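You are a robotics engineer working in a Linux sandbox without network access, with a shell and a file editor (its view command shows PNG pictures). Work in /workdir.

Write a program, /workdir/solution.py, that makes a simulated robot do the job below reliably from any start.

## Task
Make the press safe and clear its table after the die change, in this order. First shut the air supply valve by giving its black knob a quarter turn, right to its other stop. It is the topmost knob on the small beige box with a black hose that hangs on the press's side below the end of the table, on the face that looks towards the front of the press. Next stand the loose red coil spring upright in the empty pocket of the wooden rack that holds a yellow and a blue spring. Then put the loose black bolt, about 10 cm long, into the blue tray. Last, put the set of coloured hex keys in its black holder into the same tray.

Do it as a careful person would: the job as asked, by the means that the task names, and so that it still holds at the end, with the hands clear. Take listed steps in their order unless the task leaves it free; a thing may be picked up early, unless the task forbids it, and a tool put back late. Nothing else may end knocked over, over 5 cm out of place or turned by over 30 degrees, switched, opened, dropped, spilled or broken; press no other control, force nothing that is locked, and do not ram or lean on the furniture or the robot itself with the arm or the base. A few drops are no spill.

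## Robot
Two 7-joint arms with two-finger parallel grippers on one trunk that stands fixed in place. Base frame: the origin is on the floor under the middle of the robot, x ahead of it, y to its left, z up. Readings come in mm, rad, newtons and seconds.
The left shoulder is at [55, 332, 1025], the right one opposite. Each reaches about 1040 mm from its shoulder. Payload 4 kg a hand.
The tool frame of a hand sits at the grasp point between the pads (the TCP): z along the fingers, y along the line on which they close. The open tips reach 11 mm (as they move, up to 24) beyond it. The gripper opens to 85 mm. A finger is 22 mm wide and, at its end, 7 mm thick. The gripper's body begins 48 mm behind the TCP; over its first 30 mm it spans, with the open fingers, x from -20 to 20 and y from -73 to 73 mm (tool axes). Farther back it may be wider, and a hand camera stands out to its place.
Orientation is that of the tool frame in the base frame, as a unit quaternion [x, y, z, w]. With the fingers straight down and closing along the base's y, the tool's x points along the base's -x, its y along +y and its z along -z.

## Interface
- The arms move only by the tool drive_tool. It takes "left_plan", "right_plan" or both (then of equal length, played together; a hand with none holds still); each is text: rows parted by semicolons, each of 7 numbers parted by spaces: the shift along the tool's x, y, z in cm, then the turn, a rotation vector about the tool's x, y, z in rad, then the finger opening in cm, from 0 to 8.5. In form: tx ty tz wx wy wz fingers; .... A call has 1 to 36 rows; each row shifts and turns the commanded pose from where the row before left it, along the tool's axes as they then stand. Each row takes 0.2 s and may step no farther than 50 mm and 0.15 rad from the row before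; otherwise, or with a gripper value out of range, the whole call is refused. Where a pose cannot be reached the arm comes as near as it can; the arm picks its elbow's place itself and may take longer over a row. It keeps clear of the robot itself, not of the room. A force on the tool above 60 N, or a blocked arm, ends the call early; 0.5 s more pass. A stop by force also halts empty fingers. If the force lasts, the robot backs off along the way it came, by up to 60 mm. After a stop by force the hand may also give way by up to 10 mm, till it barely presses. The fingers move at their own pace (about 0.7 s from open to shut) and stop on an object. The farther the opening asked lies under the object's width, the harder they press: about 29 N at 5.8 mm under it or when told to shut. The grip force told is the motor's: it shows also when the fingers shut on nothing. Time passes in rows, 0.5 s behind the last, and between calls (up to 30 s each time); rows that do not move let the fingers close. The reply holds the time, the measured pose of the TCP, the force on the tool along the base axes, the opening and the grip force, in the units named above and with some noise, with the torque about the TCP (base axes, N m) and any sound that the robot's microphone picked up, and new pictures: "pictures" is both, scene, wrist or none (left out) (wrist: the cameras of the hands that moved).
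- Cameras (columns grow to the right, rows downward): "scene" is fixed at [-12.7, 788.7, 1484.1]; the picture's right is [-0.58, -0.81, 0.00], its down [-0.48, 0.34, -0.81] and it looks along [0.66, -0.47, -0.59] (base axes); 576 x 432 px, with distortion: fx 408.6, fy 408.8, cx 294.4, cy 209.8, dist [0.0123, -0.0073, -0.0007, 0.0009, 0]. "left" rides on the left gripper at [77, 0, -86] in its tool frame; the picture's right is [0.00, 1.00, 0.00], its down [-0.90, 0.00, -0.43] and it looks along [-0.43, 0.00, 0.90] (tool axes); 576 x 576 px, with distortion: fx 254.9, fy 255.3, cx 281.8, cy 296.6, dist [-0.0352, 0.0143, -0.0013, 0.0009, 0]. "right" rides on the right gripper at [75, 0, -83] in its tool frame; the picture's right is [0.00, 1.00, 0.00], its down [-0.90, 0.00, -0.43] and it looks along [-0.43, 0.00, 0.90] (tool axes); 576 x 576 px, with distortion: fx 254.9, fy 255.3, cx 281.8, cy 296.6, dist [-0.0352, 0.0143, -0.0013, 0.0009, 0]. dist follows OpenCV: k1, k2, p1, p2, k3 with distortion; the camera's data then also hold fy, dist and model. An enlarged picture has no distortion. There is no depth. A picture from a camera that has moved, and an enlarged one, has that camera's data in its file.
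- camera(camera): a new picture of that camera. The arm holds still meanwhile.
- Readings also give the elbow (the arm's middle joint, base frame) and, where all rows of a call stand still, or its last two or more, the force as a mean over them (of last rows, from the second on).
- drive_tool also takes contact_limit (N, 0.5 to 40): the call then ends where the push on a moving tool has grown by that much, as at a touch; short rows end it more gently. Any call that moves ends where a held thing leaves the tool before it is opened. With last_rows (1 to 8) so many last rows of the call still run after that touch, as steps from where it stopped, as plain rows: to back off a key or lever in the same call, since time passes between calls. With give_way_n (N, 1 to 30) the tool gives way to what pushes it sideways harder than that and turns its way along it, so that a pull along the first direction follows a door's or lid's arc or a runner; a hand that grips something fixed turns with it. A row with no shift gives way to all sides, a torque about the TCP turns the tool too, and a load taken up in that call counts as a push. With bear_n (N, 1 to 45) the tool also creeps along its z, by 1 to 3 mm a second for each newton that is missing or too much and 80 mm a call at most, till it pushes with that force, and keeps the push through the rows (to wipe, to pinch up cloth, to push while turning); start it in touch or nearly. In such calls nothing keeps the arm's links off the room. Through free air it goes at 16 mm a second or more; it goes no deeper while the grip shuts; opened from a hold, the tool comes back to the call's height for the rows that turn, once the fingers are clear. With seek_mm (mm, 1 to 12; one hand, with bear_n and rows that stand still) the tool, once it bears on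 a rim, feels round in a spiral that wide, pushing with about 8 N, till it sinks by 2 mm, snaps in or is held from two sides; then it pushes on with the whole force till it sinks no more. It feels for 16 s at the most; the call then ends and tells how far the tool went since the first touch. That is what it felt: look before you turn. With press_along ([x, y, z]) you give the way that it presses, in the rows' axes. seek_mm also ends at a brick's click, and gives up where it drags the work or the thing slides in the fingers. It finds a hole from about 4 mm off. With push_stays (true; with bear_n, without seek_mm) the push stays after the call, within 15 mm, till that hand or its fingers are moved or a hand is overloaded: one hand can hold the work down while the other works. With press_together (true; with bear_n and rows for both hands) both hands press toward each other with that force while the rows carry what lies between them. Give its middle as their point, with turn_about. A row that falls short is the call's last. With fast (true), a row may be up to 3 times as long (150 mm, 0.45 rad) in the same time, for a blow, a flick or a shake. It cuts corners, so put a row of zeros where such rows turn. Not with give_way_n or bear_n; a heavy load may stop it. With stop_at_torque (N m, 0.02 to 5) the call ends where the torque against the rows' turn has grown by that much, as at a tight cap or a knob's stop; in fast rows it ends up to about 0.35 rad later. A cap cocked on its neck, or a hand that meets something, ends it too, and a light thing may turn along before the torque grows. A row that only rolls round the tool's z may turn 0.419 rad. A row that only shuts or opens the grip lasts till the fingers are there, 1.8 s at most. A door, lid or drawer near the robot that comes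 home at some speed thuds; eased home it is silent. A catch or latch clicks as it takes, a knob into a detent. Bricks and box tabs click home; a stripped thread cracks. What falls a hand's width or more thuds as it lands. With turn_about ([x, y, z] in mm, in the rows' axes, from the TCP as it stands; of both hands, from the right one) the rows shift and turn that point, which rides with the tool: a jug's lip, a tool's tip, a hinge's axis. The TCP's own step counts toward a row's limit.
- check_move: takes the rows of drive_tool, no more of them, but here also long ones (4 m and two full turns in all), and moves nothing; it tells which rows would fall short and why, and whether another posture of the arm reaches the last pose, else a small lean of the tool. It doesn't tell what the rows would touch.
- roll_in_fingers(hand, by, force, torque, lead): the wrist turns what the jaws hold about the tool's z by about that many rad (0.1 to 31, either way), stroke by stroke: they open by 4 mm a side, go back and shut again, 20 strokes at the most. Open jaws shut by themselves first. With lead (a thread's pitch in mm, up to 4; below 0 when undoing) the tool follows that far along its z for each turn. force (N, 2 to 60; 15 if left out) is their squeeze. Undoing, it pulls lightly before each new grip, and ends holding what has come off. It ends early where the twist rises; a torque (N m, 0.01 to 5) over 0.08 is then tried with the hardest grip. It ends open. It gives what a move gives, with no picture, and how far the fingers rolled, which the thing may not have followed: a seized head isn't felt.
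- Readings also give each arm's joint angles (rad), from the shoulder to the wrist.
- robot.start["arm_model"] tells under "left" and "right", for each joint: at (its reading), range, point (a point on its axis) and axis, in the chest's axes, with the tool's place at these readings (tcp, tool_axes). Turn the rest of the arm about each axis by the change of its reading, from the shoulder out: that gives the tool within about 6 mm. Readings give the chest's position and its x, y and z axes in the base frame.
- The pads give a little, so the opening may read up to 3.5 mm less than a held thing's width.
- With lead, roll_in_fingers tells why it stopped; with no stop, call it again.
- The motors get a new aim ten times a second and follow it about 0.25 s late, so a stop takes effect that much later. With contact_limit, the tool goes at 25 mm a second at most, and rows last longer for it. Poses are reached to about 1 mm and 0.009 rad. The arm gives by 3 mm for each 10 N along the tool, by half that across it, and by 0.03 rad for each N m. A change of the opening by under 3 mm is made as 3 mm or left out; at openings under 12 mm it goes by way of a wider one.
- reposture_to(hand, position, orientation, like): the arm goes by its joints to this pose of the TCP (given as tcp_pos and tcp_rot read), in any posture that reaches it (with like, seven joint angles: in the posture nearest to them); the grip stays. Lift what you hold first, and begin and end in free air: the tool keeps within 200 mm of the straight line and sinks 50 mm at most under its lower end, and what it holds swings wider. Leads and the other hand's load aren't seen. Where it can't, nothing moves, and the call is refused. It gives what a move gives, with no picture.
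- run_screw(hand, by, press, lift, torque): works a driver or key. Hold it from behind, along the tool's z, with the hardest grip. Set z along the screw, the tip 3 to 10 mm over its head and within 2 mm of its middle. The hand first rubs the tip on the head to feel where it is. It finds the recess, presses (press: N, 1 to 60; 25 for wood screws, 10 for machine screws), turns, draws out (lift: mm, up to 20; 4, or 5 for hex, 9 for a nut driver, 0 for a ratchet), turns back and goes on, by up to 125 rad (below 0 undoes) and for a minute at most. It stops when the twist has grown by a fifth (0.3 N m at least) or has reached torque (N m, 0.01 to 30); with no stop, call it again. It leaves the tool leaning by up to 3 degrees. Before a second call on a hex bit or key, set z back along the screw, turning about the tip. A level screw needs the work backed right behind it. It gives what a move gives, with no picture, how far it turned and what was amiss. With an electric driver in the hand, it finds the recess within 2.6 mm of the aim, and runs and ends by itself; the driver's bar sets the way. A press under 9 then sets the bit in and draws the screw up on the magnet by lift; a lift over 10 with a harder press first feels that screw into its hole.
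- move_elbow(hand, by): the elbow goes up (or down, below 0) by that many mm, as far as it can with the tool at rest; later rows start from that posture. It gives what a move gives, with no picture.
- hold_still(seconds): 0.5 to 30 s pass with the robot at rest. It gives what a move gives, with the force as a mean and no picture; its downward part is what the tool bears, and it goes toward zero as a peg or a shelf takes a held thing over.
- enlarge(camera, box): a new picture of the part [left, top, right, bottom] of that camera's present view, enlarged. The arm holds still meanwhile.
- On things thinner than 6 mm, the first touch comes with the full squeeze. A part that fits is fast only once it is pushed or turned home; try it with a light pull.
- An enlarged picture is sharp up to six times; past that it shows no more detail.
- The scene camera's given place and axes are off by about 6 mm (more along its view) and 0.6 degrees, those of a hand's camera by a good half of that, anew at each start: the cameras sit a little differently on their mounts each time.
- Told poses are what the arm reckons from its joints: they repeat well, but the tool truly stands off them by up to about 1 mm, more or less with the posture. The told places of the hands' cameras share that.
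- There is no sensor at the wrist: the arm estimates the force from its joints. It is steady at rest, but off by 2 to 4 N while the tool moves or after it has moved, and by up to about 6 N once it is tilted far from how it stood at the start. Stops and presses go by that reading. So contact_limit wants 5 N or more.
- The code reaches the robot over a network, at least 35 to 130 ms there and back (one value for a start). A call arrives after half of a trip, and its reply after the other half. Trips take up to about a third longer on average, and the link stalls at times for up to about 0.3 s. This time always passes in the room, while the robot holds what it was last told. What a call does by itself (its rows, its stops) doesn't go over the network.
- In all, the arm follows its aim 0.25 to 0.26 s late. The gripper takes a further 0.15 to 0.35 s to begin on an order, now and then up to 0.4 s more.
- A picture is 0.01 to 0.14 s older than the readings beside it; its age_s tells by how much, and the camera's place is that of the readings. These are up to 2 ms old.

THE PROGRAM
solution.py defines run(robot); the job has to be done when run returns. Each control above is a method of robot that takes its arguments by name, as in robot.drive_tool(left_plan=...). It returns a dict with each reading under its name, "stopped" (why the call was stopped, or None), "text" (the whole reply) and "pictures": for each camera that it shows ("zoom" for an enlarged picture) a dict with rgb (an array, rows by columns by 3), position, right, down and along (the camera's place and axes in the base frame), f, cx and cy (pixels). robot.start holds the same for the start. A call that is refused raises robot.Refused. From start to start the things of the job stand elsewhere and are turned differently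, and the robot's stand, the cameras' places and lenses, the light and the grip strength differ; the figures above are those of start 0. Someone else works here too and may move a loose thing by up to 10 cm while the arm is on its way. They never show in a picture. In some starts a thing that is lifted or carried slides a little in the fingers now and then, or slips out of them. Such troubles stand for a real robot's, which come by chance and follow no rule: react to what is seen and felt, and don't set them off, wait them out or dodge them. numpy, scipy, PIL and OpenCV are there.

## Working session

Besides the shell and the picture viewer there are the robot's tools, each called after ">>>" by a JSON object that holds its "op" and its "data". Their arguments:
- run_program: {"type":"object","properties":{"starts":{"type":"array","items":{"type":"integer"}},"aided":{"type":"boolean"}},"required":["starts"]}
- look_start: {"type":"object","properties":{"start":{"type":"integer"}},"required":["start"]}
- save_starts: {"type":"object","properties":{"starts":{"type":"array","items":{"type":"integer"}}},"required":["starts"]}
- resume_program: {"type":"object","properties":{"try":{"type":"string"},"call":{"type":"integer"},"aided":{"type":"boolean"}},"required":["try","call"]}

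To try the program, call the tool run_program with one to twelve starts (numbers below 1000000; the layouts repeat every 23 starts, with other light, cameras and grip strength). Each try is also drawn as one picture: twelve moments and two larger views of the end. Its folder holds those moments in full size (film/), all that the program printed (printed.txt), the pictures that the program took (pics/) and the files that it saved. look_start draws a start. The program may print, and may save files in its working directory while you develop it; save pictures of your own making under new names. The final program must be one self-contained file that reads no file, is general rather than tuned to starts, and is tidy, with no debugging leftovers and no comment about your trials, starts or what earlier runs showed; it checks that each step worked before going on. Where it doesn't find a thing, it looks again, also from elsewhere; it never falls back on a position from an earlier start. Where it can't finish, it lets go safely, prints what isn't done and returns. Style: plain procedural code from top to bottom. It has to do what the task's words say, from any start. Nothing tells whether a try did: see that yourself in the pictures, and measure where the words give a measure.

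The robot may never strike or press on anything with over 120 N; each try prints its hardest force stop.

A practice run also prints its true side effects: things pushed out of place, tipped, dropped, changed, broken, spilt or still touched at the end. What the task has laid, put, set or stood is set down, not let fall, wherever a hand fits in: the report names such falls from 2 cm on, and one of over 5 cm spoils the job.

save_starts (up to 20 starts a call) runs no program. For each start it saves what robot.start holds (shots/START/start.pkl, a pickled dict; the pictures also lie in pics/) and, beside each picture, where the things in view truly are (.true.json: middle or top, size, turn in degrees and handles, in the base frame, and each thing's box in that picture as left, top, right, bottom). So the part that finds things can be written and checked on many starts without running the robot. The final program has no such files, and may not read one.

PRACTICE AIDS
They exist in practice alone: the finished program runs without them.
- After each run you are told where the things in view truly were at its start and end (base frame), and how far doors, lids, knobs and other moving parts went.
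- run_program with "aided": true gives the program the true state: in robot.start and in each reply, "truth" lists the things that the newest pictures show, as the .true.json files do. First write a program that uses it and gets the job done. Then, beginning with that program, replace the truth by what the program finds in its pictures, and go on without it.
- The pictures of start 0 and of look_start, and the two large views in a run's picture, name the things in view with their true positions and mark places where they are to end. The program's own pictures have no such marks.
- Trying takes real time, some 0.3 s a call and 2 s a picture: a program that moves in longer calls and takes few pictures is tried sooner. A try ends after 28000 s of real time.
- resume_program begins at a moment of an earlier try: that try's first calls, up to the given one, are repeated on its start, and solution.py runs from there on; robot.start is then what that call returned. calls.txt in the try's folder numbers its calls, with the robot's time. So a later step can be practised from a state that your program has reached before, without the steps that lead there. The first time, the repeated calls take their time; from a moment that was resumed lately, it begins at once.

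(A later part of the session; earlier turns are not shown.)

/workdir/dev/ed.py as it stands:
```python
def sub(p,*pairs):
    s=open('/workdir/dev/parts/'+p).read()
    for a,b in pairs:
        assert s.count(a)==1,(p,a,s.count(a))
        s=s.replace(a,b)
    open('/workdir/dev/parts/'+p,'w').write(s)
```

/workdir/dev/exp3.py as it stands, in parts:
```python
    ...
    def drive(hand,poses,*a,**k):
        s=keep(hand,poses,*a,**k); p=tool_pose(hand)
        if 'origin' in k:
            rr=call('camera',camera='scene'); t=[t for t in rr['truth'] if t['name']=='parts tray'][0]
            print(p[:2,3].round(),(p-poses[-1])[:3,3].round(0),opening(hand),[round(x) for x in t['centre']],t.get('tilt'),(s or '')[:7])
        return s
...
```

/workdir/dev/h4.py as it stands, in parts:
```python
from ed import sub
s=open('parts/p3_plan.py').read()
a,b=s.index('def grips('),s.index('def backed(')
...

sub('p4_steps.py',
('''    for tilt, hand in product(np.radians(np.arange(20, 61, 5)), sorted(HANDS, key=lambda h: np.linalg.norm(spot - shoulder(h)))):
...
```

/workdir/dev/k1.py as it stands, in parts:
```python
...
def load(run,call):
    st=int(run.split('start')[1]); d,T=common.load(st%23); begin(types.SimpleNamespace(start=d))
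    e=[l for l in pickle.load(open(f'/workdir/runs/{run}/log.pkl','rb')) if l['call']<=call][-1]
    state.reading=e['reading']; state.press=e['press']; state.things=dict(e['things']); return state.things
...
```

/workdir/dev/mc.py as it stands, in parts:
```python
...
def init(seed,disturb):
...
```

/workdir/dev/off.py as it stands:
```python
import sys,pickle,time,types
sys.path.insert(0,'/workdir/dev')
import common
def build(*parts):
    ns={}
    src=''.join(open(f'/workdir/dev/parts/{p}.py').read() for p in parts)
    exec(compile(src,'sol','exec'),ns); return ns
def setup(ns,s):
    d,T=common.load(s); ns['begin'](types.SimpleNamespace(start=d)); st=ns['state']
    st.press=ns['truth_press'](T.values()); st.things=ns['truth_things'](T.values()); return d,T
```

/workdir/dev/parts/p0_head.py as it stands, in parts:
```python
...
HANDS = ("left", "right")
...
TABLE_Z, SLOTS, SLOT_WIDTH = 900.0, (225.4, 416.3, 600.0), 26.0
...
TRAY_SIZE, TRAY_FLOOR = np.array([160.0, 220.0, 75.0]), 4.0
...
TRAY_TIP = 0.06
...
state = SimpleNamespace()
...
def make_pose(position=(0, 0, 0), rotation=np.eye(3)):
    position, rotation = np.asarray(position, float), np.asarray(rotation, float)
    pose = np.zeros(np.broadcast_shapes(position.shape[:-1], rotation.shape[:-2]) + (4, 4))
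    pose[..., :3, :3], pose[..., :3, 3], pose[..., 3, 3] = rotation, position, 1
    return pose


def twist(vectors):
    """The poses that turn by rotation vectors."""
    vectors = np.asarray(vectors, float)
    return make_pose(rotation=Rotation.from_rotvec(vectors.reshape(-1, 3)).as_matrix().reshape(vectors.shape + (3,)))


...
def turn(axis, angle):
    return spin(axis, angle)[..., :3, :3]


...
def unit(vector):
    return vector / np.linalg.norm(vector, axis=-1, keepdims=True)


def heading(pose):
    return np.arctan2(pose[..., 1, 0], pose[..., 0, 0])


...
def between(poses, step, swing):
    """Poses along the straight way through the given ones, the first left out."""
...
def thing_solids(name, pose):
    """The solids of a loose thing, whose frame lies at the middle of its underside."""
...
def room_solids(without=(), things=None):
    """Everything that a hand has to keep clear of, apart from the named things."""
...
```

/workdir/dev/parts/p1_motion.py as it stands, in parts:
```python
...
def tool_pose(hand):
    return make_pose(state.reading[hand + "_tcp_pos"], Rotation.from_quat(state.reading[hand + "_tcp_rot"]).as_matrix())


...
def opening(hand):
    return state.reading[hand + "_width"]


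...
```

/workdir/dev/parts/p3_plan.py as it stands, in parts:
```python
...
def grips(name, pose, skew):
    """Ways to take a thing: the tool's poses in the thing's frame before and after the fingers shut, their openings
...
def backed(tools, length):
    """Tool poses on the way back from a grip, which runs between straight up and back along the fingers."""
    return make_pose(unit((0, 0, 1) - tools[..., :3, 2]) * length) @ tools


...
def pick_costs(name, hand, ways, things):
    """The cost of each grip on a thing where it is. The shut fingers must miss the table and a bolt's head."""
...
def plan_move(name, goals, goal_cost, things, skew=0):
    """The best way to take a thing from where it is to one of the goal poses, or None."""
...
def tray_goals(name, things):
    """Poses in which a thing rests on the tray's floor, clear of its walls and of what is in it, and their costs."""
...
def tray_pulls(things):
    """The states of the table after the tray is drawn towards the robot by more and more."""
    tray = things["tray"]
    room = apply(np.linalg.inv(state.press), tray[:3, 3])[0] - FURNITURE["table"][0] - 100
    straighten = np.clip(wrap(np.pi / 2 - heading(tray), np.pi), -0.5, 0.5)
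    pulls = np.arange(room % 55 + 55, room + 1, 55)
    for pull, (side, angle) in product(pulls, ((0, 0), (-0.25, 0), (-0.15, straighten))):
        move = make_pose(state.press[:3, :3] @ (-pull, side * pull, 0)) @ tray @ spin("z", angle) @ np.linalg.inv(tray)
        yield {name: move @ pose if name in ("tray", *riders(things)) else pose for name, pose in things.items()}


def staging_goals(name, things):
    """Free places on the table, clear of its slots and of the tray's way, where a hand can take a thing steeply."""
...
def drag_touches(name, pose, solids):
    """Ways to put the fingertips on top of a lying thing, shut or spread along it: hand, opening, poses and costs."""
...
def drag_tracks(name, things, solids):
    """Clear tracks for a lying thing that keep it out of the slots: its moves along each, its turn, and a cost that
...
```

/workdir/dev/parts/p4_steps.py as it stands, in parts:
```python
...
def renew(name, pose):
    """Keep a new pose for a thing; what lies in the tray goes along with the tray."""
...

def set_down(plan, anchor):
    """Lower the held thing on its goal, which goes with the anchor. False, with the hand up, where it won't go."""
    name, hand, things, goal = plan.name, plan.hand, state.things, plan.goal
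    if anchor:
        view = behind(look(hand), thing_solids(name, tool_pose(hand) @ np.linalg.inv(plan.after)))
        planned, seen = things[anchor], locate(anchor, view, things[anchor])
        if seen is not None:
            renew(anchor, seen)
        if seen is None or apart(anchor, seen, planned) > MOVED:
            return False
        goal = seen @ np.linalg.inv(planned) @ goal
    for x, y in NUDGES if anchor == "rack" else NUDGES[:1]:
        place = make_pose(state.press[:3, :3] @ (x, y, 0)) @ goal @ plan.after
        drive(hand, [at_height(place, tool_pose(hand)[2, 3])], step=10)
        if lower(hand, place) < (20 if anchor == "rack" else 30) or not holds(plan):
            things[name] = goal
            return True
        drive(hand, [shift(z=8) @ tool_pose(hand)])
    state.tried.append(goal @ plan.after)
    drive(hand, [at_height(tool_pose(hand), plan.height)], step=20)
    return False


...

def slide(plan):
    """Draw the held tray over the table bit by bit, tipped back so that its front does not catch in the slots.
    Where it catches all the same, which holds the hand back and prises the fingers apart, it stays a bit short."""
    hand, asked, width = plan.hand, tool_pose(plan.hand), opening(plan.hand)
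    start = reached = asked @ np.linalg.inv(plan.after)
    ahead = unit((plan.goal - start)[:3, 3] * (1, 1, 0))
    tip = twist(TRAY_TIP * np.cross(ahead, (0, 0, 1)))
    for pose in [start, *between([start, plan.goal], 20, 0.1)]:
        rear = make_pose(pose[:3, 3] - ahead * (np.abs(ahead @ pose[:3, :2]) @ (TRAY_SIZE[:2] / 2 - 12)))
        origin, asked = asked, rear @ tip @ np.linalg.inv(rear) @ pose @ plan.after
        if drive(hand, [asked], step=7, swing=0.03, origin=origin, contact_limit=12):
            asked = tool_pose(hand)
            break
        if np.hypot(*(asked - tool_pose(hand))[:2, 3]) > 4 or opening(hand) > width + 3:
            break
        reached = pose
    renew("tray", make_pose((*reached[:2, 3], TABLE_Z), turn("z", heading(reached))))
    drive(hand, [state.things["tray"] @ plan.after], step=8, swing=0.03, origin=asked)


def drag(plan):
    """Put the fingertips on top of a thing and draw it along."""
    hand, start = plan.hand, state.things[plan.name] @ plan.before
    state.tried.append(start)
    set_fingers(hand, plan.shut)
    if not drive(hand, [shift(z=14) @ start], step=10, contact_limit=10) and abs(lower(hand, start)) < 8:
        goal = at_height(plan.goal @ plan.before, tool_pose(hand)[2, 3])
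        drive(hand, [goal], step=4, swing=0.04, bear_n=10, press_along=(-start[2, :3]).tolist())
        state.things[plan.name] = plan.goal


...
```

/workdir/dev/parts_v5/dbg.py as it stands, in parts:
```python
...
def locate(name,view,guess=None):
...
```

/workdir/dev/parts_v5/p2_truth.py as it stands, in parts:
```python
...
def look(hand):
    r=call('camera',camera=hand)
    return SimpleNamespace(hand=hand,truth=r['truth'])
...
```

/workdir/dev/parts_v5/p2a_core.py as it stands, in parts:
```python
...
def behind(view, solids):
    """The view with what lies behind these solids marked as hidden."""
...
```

```bash
cd /workdir/dev; sleep 120; tail -n +39 mc_a.txt; cat > k2.py <<'E'
from mc import *
import matplotlib; matplotlib.use('Agg')
seed=int(sys.argv[1]); init(seed,seed>=1000); state.press,state.things,state.tray_home=pickle.load(open(f'mc_fail_{seed}.pkl','rb')); th=state.things
I=np.linalg.inv(state.press)
for k,v in th.items(): print(k,(I@v)[:3,3].round(),np.degrees(heading(I@v)).round(),v[:2,3].round())
for n in ('keys',):
    print('direct',plan_move(n,*tray_goals(n,th),th,10) is not None)
    g=staging_goals(n,th); print('staging goals',len(g[0]))
    for sk in (10,30):
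        w=grips(n,th[n],sk); print('picks',[np.isfinite(pick_costs(n,h,w,th)).sum() for h in HANDS])
    print('tracks',len(list(drag_tracks(n,th,room_solids((n,'table'),th)))))
    print('touch',[(h,w,np.isfinite(c).sum()) for h,w,t,c in drag_touches(n,th[n],room_solids((n,'table'),th))])
E
sed -i '/matplotlib/d' k2.py; python k2.py 1041
```

```text
OK   38 15  bolt/l/c5/t50 | keys/r/c6/t40 tray/r/c4/t45 keys/r/c5/t35 | tray/r/c4/t50 | 9s
OK   39 16  bolt/r/c5/t50 | keys/r/c8/t65 tray/r/c5/t55 keys/r/c6/t35 | tray/r/c7/t55 | 18s
OK   40 17  bolt/r/c5/t40 | tray/l/c4/t35 keys/r/c6/t30 | tray/r/c5/t50 | 9s
OK   41 18  bolt/l/c5/t40 | keys/l/c6/t35 | | 2s
OK   42 19  bolt/l/c5/t30 | keys/l/c5/t35 | | 4s
OK   43 20  bolt/r/c6/t50 | keys/r/c5/t60 tray/r/c4/t60 keys/r/c5/t35 | tray/r/c6/t60 | 21s
OK   44 21  bolt/l/c5/t30 | keys/l/c5/t30 | | 3s
OK   45 22  bolt/r/c5/t45 | Dkeys/r/c5/t40 keys/r/c5/t50 tray/r/c4/t50 keys/r/c5/t25 | tray/r/c4/t50 | 29s
spring [ 139. -310.  912.] 0.0 [ 768. -411.]
rack [ 197. -310.  900.] 0.0 [ 826. -411.]
bolt [264.  54. 904.] 8.0 [894. -47.]
tray [323.  43. 900.] -72.0 [952. -58.]
keys [ 254. -172.  900.] -89.0 [ 884. -273.]
direct False
staging goals 166
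picks [np.int64(0), np.int64(0)]
picks [np.int64(0), np.int64(0)]
tracks 0
touch [('left', 0, np.int64(11)), ('right', 0, np.int64(196)), ('left', 64.0, np.int64(0)), ('right', 64.0, np.int64(12))]
```

```bash
cd /workdir/dev; python - <<'E'
from ed import sub
sub('p3_plan.py',('''    pulls = np.arange(room % 55 + 55, room + 1, 55)
''','''    pulls = np.arange((room - 10) % 55 + 10, room + 1, 55)
'''))
sub('p4_steps.py',('''def set_down(plan, anchor):
    """Lower the held thing on its goal, which goes with the anchor. False, with the hand up, where it won't go."""
    name, hand, things, goal = plan.name, plan.hand, state.things, plan.goal
    if anchor:
        view = behind(look(hand), thing_solids(name, tool_pose(hand) @ np.linalg.inv(plan.after)))
        planned, seen = things[anchor], locate(anchor, view, things[anchor])
        if seen is not None:
''','''def seen_past_load(plan, anchor):
    """The pose of the rack or the tray that the hand is over, or None."""
    held = thing_solids(plan.name, tool_pose(plan.hand) @ np.linalg.inv(plan.after))
    return locate(anchor, behind(look(plan.hand), held), state.things[anchor])


def set_down(plan, anchor):
    """Lower the held thing on its goal, which goes with the anchor. False, with the hand up, where it won't go."""
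    name, hand, things, goal, over = plan.name, plan.hand, state.things, plan.goal, tool_pose(plan.hand)
    if anchor:
        planned, seen = things[anchor], seen_past_load(plan, anchor)
        if seen is None:
            drive(hand, [backed(over, 100)], step=25)
            seen = seen_past_load(plan, anchor)
            drive(hand, [over], step=25)
        if seen is None:
            state.tried.append(goal @ plan.after)
        else:
'''))
E
sed -n '/^def seen_past_load/,/^def carry/p' parts/p4_steps.py
(python mc.py 46 138 > mc_a.txt 2>&1 &) ; (python mc.py 1058 1150 > mc_b.txt 2>&1 &); sleep 570; grep -c . mc_a.txt mc_b.txt
```

```text
def seen_past_load(plan, anchor):
    """The pose of the rack or the tray that the hand is over, or None."""
    held = thing_solids(plan.name, tool_pose(plan.hand) @ np.linalg.inv(plan.after))
    return locate(anchor, behind(look(plan.hand), held), state.things[anchor])


def set_down(plan, anchor):
    """Lower the held thing on its goal, which goes with the anchor. False, with the hand up, where it won't go."""
    name, hand, things, goal, over = plan.name, plan.hand, state.things, plan.goal, tool_pose(plan.hand)
    if anchor:
        planned, seen = things[anchor], seen_past_load(plan, anchor)
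        if seen is None:
            drive(hand, [backed(over, 100)], step=25)
            seen = seen_past_load(plan, anchor)
            drive(hand, [over], step=25)
        if seen is None:
            state.tried.append(goal @ plan.after)
        else:
            renew(anchor, seen)
        if seen is None or apart(anchor, seen, planned) > MOVED:
            return False
        goal = seen @ np.linalg.inv(planned) @ goal
    for x, y in NUDGES if anchor == "rack" else NUDGES[:1]:
        place = make_pose(state.press[:3, :3] @ (x, y, 0)) @ goal @ plan.after
        drive(hand, [at_height(place, tool_pose(hand)[2, 3])], step=10)
        if lower(hand, place) < (20 if anchor == "rack" else 30) or not holds(plan):
            things[name] = goal
            return True
        drive(hand, [shift(z=8) @ tool_pose(hand)])
    state.tried.append(goal @ plan.after)
    drive(hand, [at_height(tool_pose(hand), plan.height)], step=20)
    return False


def carry(plan):
mc_a.txt:11
mc_b.txt:11
```

```bash
cd /workdir/dev; ps aux --sort=-%cpu | head -6 | cut -c1-200; cat mc_a.txt mc_b.txt
```

```text
USER       PID %CPU %MEM    VSZ   RSS TTY      STAT START   TIME COMMAND
root         1  0.3  0.2  63068 12180 ?        S<Ll Dec25   2:01 /process_api --firecracker-init --addr 0.0.0.0:2024 --max-ws-buffer-size 32768 --block-local-connections --log-vsock-port 5002 --contro
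root        43  0.2  0.0      0     0 ?        SN   Dec25   1:18 [khugepaged]
root       440  0.0  0.0   5544  1068 ?        Sl   Dec25   0:08 line_io_tools/binary_backend --uid 1000 --gid 1000 --startup-timeout 60 --env {"AWS_CA_BUNDLE": "/etc/ssl/certs/ca-certificates.crt", "
root        15  0.0  0.0      0     0 ?        I    Dec25   0:08 [rcu_preempt]
Traceback (most recent call last):
  File "/workdir/dev/mc.py", line 43, in <module>
    for seed in (range(int(sys.argv[1]),int(sys.argv[2])) if ',' not in sys.argv[1] else map(int,sys.argv[1].strip(',').split(','))): trial(seed,seed>=1000)
                                                                                                                                      ~~~~~^^^^^^^^^^^^^^^^^
  File "/workdir/dev/mc.py", line 30, in trial
    p=choose(th)
  File "sol", line 1221, in plan_into_tray
  File "sol", line 1129, in plan_tray_pull
ValueError: zero-size array to reduction operation minimum which has no identity
Traceback (most recent call last):
  File "/workdir/dev/mc.py", line 43, in <module>
    for seed in (range(int(sys.argv[1]),int(sys.argv[2])) if ',' not in sys.argv[1] else map(int,sys.argv[1].strip(',').split(','))): trial(seed,seed>=1000)
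                                                                                                                                      ~~~~~^^^^^^^^^^^^^^^^^
  File "/workdir/dev/mc.py", line 30, in trial
    p=choose(th)
  File "sol", line 1221, in plan_into_tray
  File "sol", line 1129, in plan_tray_pull
ValueError: zero-size array to reduction operation minimum which has no identity
```

```bash
cd /workdir/dev; python - <<'E'
from ed import sub
sub('p3_plan.py',('(room - 10) % 55 + 10','(room - 25) % 55 + 25'))
E
(python mc.py 46 138 > mc_a.txt 2>&1 &) ; (python mc.py 1058 1150 > mc_b.txt 2>&1 &); sleep 60; cat mc_a.txt mc_b.txt
```

```text
OK   46 0  bolt/l/c5/t45 | keys/l/c8/t55 keys/l/c5/t15 | | 11s
OK   47 1  bolt/l/c5/t45 | Dkeys/r/c5/t48 keys/l/c5/t55 tray/l/c4/t45 keys/l/c7/t40 | tray/r/c5/t60 | 31s
OK   48 2  bolt/l/c5/t45 | Dkeys/r/c8/t60 keys/r/c6/t50 tray/r/c4/t55 keys/r/c5/t35 | tray/r/c4/t55 | 17s
OK   1058 0 keys+16-62 bolt/l/c5/t30 | keys/l/c4/t50 keys/l/c5/t15 | | 25s
OK   1059 1 keys-28+66 bolt/l/c5/t45 | Dkeys/r/c4/t44 keys/l/c5/t50 tray/l/c4/t45 keys/r/c6/t40 | tray/r/c5/t60 | 26s
```

```bash
cd /workdir/dev; cat parts/p2a_core.py; sleep 500; grep -c . mc_a.txt mc_b.txt
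```

```text
# ---------------------------------------------------------------- outlines

def oblong(x, y, corner=0.0):
    """The corners of a rectangle with these half sizes, anticlockwise; rounded ones are given by three points."""
    angles = np.radians([a + 90 * k for k in range(4) for a in ((0, 45, 90) if corner else (45,))])
    signs = np.repeat([(1, 1), (-1, 1), (-1, -1), (1, -1)], 3 if corner else 1, 0)
    return signs * (x - corner, y - corner) + corner * turn("z", angles)[:, :2, 0]


def circle(radius):
    return radius * turn("z", np.arange(12) * np.pi / 6)[:, :2, 0]


def raised(ring, z):
    return np.column_stack([ring, np.full(len(ring), z)])


def edges(starts, ends, left, right, layer, weight, spacing):
    """Rows of samples along edges: place, stride, the normals of the faces to the left and right, layer and weight."""
    rows = []
    for a, b, first, second in zip(starts, ends, *np.broadcast_arrays(left, right, starts)[:2]):
        count = max(1, round(np.linalg.norm(b - a) / spacing))
        rows += [np.r_[a + (b - a) * (k + 0.5) / count, (b - a) / count, first, second, LAYERS.index(layer), weight]
                 for k in range(count)]
    return np.array(rows)


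def patch(ring, z, layer, weight=1.0, spacing=12.0):
    """The outline of a level patch that is stronger in a layer than its surroundings (weaker, for a weight below 0)."""
    corners = raised(ring, z)
    return edges(corners, np.roll(corners, -1, 0), (0, 0, 1), (0, 0, 0), layer, weight, spacing)


def prism(ring, z0, z1, layer, weight=1.0, spacing=12.0, top=None):
    """The outline of an upright body, from whichever side it is seen."""
    low, high = raised(ring, z0), raised(ring if top is None else top, z1)
    next_low, next_high = np.roll(low, -1, 0), np.roll(high, -1, 0)
    sides = np.cross(next_low - low, high - low)
    return np.vstack([edges(high, next_high, (0, 0, 1), sides, layer, weight, spacing),
                      edges(next_low, low, (0, 0, -1), sides, layer, weight, spacing),
                      edges(next_low, next_high, sides, np.roll(sides, -1, 0), layer, weight, spacing)])


def bar(ring, z0, z1, layer):
    """The outline of a bar along x that is packed between others, so that only its top and its ends show."""
    low, high, ends = raised(ring, z0), raised(ring, z1), np.outer((0, -1, 0, 1), (1, 0, 0))
    return np.vstack([edges(high, np.roll(high, -1, 0), (0, 0, 1), ends, layer, 1, 6),
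                      edges(low[[2, 0]], low[[1, 3]], (0, 0, 0), ends[1::2], layer, 1, 6)])


def placed(pose, outline):
    vectors = outline[:, 3:12].reshape(-1, 3) @ pose[:3, :3].T
    return np.hstack([apply(pose, outline[:, :3]), vectors.reshape(-1, 9), outline[:, 12:]])


# ---------------------------------------------------------------- pictures

def colour_layers(rgb):
    """How light, and how much of each telling colour, every pixel is."""
    logs = np.log(cv2.GaussianBlur(rgb.astype(np.float32), (0, 0), 0.6) + 6)
    a, b = logs[..., 0] - logs[..., 1], logs[..., 2] - logs[..., 1]
    red, blue = np.clip([(a + b / 2 - 0.2) / 0.5, (b - a - 0.4) / 0.55], 0, 1)
    warm, yellow = np.clip([(a - b + 0.1) / 0.5, (-b - 1.5 * a - 0.2) / 0.3], 0, 1)
    light = 1.5 * logs.mean(2)
    steel = light + 3 * np.clip(b - a, -0.1, 0.4)
    return np.array([light, light, steel, red, blue, warm * (1 - red), yellow], np.float32)


def roughness(light, plain):
    """How many sharp edges there are round each pixel, within the part of a picture that should be plain."""
    slope = np.hypot(*np.gradient(light))
    grain = np.median(slope[plain]) if plain.any() else 0
    return cv2.GaussianBlur(np.clip((slope - 2.5 * grain) / 0.12, 0, 1) * plain, (0, 0), 1.0).astype(np.float32)


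def project(view, points):
    """The pixels and the depths of points in the camera's frame."""
    depth = np.maximum(points[..., 2], 1)
    return points[..., :2] / depth[..., None] * view.focal + view.centre, depth


def rays(view, pixels):
    """The points at unit depth in the camera's frame that show at these pixels."""
    return np.concatenate([(pixels - view.centre) / view.focal, np.ones(pixels.shape[:-1] + (1,))], -1)


def make_view(hand, picture):
    """A picture with its camera, its layers, and for each pixel the depth up to which the sight is clear."""
    focal = np.array([picture["f"], picture.get("fy", picture["f"])])
    centre = np.array([picture["cx"], picture["cy"]])
    lens = np.vstack([np.column_stack([np.diag(focal), centre]), (0, 0, 1)])
    rgb = cv2.undistort(picture["rgb"], lens, np.array(picture.get("dist", np.zeros(5)), float))
    axes = np.transpose([picture[axis] for axis in ("right", "down", "along")])
    camera = make_pose(picture["position"], axes) @ state.mount[hand]
    view = SimpleNamespace(hand=hand, tool=tool_pose(hand), camera=camera, focal=focal, centre=centre, rgb=rgb,
                           layers=colour_layers(rgb), clear=np.full(rgb.shape[:2], 1e5, np.float32), benefit=0.12)
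    balls = hand_balls(opening(hand))
    surface = unit(np.array([corner for corner in product((-1, 0, 1), repeat=3) if any(corner)]))
    for *place, radius in balls[(balls[:, 0] < 30) & (balls[:, 2] > -100)]:
        pixels, _ = project(view, apply(np.linalg.inv(camera) @ view.tool, place + radius * surface))
        cv2.fillConvexPoly(view.clear, cv2.convexHull(pixels.clip(-3000, 3000).astype(np.int32)), 0)
    return view


def look(hand):
    return make_view(hand, call("camera", camera=hand)["pictures"][hand])


def behind(view, solids):
    """The view with what lies behind these solids marked as hidden."""
    rows, columns = view.clear.shape
    sight = rays(view, np.dstack(np.meshgrid(np.arange(1, columns, 3), np.arange(1, rows, 3))))
    clear = view.clear.copy()
    for pose, half, _ in solids:
        eye = np.linalg.inv(pose) @ view.camera
        crossings = (np.stack([-half, half]) - eye[:3, 3])[:, None, None] / (sight @ eye[:3, :3].T + 1e-9)
        enter, leave = crossings.min(0).max(-1), crossings.max(0).min(-1)
        depth = np.where((enter < leave) & (enter > 0), enter + 4, 1e5).astype(np.float32)
        clear = np.minimum(clear, cv2.resize(depth, (columns, rows), interpolation=cv2.INTER_NEAREST))
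    return SimpleNamespace(**{**vars(view), "clear": clear})


def covered(view, solids):
    """The pixels at which one of these solids is in sight."""
    return behind(view, solids).clear < view.clear


def agreement(view, outline, poses, reach):
    """For each pose: how well the picture shows the outline's edges that are in sight, and what share of them is.
    The two sides of an edge are compared at reach (mm) from it."""
    seen = np.linalg.inv(view.camera) @ poses.reshape(-1, 4, 4)
    rows, columns = view.clear.shape
    blur = 0.5 * reach * view.focal[0] / np.median(np.linalg.norm(seen[:, :3, 3], axis=1))
    layers = np.vstack([cv2.GaussianBlur(layer, (0, 0), blur) if blur > 0.7 else layer for layer in view.layers])
    point, stride, left, right, layer, weight = np.split(outline, (3, 6, 9, 12, 13), 1)
    results = []
    for part in np.array_split(seen, 1 + len(seen) * len(outline) // 400000):
        eye = np.linalg.inv(part)[:, :3, 3]
        side = 1 * (eye @ left.T > np.sum(left * point, 1)) - (eye @ right.T > np.sum(right * point, 1))
        pixel, depth = project(view, apply(part, point))
        along = project(view, apply(part, point + stride / 10))[0] - pixel
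        length = np.hypot(along[..., 0], along[..., 1]) + 1e-9
        step = along[..., ::-1] * (1, -1) * (np.maximum(reach * view.focal[0] / depth, 1.2) / length)[..., None]
        probes = np.clip([pixel + step, pixel - step], 0, (columns - 1, rows - 1)) + layer * (0, rows)
        inner, outer = (cv2.remap(layers, probe, None, cv2.INTER_LINEAR) for probe in probes.astype(np.float32))
        contrast = (inner - outer) * side * np.sign(weight.T)
        contrast = np.where(layer.T == LAYERS.index("either"), np.abs(contrast), contrast)
        visible = cv2.remap(view.clear, pixel.astype(np.float32), None, cv2.INTER_NEAREST) > depth
        share = np.abs(side * weight.T) * length * depth
        share *= visible / (share.sum(1, keepdims=True) + 1e-9)
        quality = np.sum(share * contrast / (np.abs(contrast) + FAINT), 1) / (share.sum(1) + 1e-9)
        results.append([quality, share.sum(1)])
    return np.hstack(results).reshape(2, *poses.shape[:-2])


def merit(views, outline, poses, reach):
    """One figure for the agreement in all views, in which hidden edges get some benefit of the doubt."""
    results = [(*agreement(view, outline, poses, reach), view.benefit) for view in views]
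    return np.mean([quality * share + benefit * (1 - share) for quality, share, benefit in results], 0)


def fit(views, outline, poses, freedom, reach, finest=0.8):
    """The pose, at or near one of those given, in which the outline agrees best with the views. Freedom tells how
    far it may shift along and turn about its own axes, for each mm of the search."""
    scores, kept = merit(views, outline[::1 + len(outline) // 70], poses, reach), []
    while len(kept) < 10 and np.isfinite(scores.max()):
        kept.append(poses[np.argmax(scores)])
        scores[np.linalg.norm((poses - kept[-1])[:, :3] * (40, 40, 40, 1), axis=(1, 2)) < 2.5 * reach] = -np.inf
    poses = np.array(kept)
    while reach > finest / 5:
        steps = state.random.normal(size=(len(poses), 40 + 200 // len(poses), 6)) * freedom * 0.6 * reach
        steps[:, 0] = 0
        trials = poses[:, None] @ make_pose(steps[..., :3]) @ twist(steps[..., 3:])
        scores = merit(views, outline, trials, max(reach, finest))
        order = np.argsort(-scores.max(1))[:10 if reach > 3 * finest else 3 if reach > finest else 1]
        poses, reach = trials[order, scores[order].argmax(1)], 0.72 * reach
    return poses[0]


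def place_error(view):
    """How the camera is shifted on its mount, going by the four holes in the knuckles of the open fingers."""
    holes = np.vstack([patch(circle(1.05) + (side * y, z), 0, "light", -1)
                       for side in (1, -1) for y, z in KNUCKLE_HOLES])
    plate = view.tool @ make_pose(KNUCKLE_PLATE, [(0, 0, 1), (1, 0, 0), (0, 1, 0)])
    view = SimpleNamespace(**{**vars(view), "clear": np.full_like(view.clear, 1e5), "benefit": 0.4})
    found = fit([view], holes, plate @ shift(*grid(*[np.arange(-12, 12.1, 0.8)] * 3)), (1, 1, 1, 0, 0, 0), 1.0, 0.3)
    return make_pose((plate - found)[:3, 3] @ view.camera[:3, :3] * (agreement(view, holes, found, 0.4)[0] > 0.4))


def aim_error(views):
    """How the camera is turned on its mount, from views between which it only turned about itself."""
    sift, pairs = cv2.SIFT_create(contrastThreshold=0.01), []
    marks, looks = zip(*[sift.detectAndCompute(view.rgb, np.uint8(ndimage.minimum_filter(view.clear, 15) > 0))
                         for view in views])
    for a, b in combinations(range(len(views)), 2):
        pixels = [(marks[a][best.queryIdx].pt, marks[b][best.trainIdx].pt)
                  for best, second in cv2.BFMatcher().knnMatch(looks[a], looks[b], k=2)
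                  if best.distance < 0.75 * second.distance]
        points = 900 * unit(rays(views[a], np.reshape(pixels, (-1, 2, 2))))
        pairs.append((views[a].camera, points[:, 0], views[b].camera, points[:, 1]))
    knuckles = make_pose(apply(np.linalg.inv(views[0].camera) @ views[0].tool, KNUCKLE_PLATE))

    def error(vector):
        return knuckles @ twist(vector) @ np.linalg.inv(knuckles)

    def misses(vector):
        gaps = [apply(a @ error(vector), p) - apply(b @ error(vector), q) for a, p, b, q in pairs]
        return np.r_[100 * vector, np.concatenate(gaps).ravel()]

    return error(optimize.least_squares(misses, np.zeros(3), loss="cauchy", f_scale=2, x_scale=0.01).x)


def glance(view, vector):
    """A new view, with the camera turned about itself from the given one."""
    drive(view.hand, [view.camera @ twist(vector) @ np.linalg.inv(view.camera) @ view.tool])
    return look(view.hand)


def calibrate(hand):
    """Find how a hand's camera sits on its mount. Gives the two sideways views that were taken for that."""
    first = look(hand)
    state.mount[hand] = place_error(first)
    first.camera = first.camera @ state.mount[hand]
    views = [glance(first, (0, pan, 0.4)) for pan in (0.3, -0.3)]
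    error = aim_error([first, *views])
    state.mount[hand] = state.mount[hand] @ error
    for view in views:
        view.camera = view.camera @ error
    return views


mc_a.txt:20
mc_b.txt:15
```

```bash
cd /workdir/dev; python - <<'E'
s=open('parts/p4_steps.py').read()
a=s.index('def slide(plan):'); b=s.index('def drag(plan):')
new='''def slide(plan):
    """Draw the held tray over the table bit by bit, tipped back so that its front does not catch in the slots.
    Where it catches all the same, which holds the hand back and prises the fingers apart, it is left a bit short."""
    hand, width = plan.hand, opening(plan.hand)
    reached = tool_pose(hand) @ np.linalg.inv(plan.after)
    way = np.concatenate([[reached], between([reached, plan.goal], 20, 0.1)])
    ahead = unit((plan.goal - reached)[:3, 3] * (1, 1, 0))
    rears = make_pose(way[:, :3, 3] - np.outer(np.abs(ahead @ way[:, :3, :2]) @ (TRAY_SIZE[:2] / 2 - 12), ahead))
    asked, *tools = rears @ twist(TRAY_TIP * np.cross(ahead, (0, 0, 1))) @ np.linalg.inv(rears) @ way @ plan.after
    drive(hand, [asked], swing=0.03)
    for pose, tool in zip(way[1:], tools):
        stop = drive(hand, [tool], step=7, swing=0.03, origin=asked, contact_limit=12)
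        asked = tool_pose(hand) if stop else tool
        if stop or np.hypot(*(tool - tool_pose(hand))[:2, 3]) > 4 or opening(hand) > width + 3:
            state.tried.append(reached @ plan.before)
            break
        reached = pose
    renew("tray", make_pose((*reached[:2, 3], TABLE_Z), turn("z", heading(reached))))
    drive(hand, [state.things["tray"] @ plan.after], step=7, swing=0.03, origin=asked, contact_limit=15)


'''
open('parts/p4_steps.py','w').write(s[:a]+new+s[b:])
E
sleep 560; grep -c . mc_a.txt mc_b.txt; grep -h FAIL mc_a.txt mc_b.txt; top -bn1 | head -12
```

```text
mc_a.txt:31
mc_b.txt:31
FAIL 1074 16 keys-36-41 bolt/r/c6/t50 | NONE 17s
top - 00:49:28 up  9:49,  0 users,  load average: 2.01, 2.02, 1.66
Tasks: 80 total, 3 running, 77 sleep, 0 d-sleep, 0 stopped, 0 zombie
%Cpu(s): 95.7 us,  2.1 sy,  0.0 ni,  0.0 id,  0.0 wa,  0.0 hi,  0.0 si,  2.1 st 
MiB Mem :   3984.7 total,   3517.3 free,    432.4 used,    267.1 buff/cache     
MiB Swap:      0.0 total,      0.0 free,      0.0 used.   3552.3 avail Mem 

  PID USER      PR  NI    VIRT    RES    SHR S  %CPU  %MEM     TIME+ COMMAND
11970 agent     20   0  419908 104136  52776 R  98.4   2.6  18:53.90 python3.13
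11968 agent     20   0  421484 105652  52744 R  93.7   2.6  18:51.39 python3.13
    1 root      10 -10   63040  12184   9216 S   0.0   0.3   2:01.85 process_a+
    2 root      20   0       0      0      0 S   0.0   0.0   0:00.02 kthreadd
    3 root      20   0       0      0      0 S   0.0   0.0   0:00.00 pool_work+
```

```bash
cd /workdir/dev; pgrep -af mc.py; tail -n 5 mc_a.txt mc_b.txt; grep -c . mc_a.txt mc_b.txt; ls mc_fail* ; wc -l parts/*; cat mk.sh final.sh
```

```text
==> mc_a.txt <==
OK   72 3  bolt/l/c5/t45 | keys/r/c4/t50 tray/r/c4/t40 tray/r/c4/t30 keys/r/c5/t30 | tray/r/c4/t50 | 95s
OK   73 4  bolt/r/c5/t45 | tray/r/c3/t45 keys/r/c7/t35 | tray/r/c5/t55 | 36s
OK   74 5  bolt/l/c5/t30 | Dkeys/l/c5/t44 tray/l/c3/t15 keys/l/c8/t45! | tray/l/c3/t40 | 52s
OK   75 6  bolt/r/c6/t55 | Dkeys/r/c5/t52 keys/r/c6/t50 tray/r/c5/t55 keys/r/c7/t35 | tray/r/c6/t60 | 67s
OK   76 7  bolt/l/c5/t35 | keys/l/c5/t25 | | 6s

==> mc_b.txt <==
OK   1084 3 keys-56+80 bolt/l/c5/t45 | tray/l/c4/t35 keys/r/c5/t30 | tray/r/c4/t50 | 12s
OK   1085 4 keys-74-5 bolt/l/c5/t40 | tray/l/c4/t35 keys/r/c7/t40 | tray/r/c4/t50 | 32s
OK   1086 5 keys+74+26 bolt/l/c5/t30 | Dkeys/l/c7/t68 keys/l/c5/t50 keys/l/c5/t35 | | 68s
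OK   1087 6 bolt+12-41 bolt/r/c6/t55 | Dkeys/r/c5/t56 tray/r/c5/t55 keys/r/c8/t40! | tray/r/c6/t60 | 62s
OK   1088 7 bolt+32-63 bolt/l/c5/t30 | keys/l/c6/t30 | | 7s
mc_a.txt:31
mc_b.txt:31
mc_fail_1041.pkl
mc_fail_1074.pkl
  100 parts/dbg.py
  280 parts/p0_head.py
  250 parts/p1_motion.py
   23 parts/p2_truth.py
  231 parts/p2a_core.py
  167 parts/p2b_find.py
  327 parts/p3_plan.py
  345 parts/p4_steps.py
 1723 total
#!/bin/bash
# mk.sh [extra]
cd /workdir/dev; cat parts/p0_head.py parts/p1_motion.py parts/p2a_core.py parts/p2b_find.py parts/p3_plan.py parts/p4_steps.py parts/dbg.py $1 > ../solution.py; python -m py_compile ../solution.py
#!/bin/bash
cd /workdir/dev; cat parts/p0_head.py parts/p1_motion.py parts/p2a_core.py parts/p2b_find.py parts/p3_plan.py parts/p4_steps.py > ../solution.py; python -m py_compile ../solution.py
```

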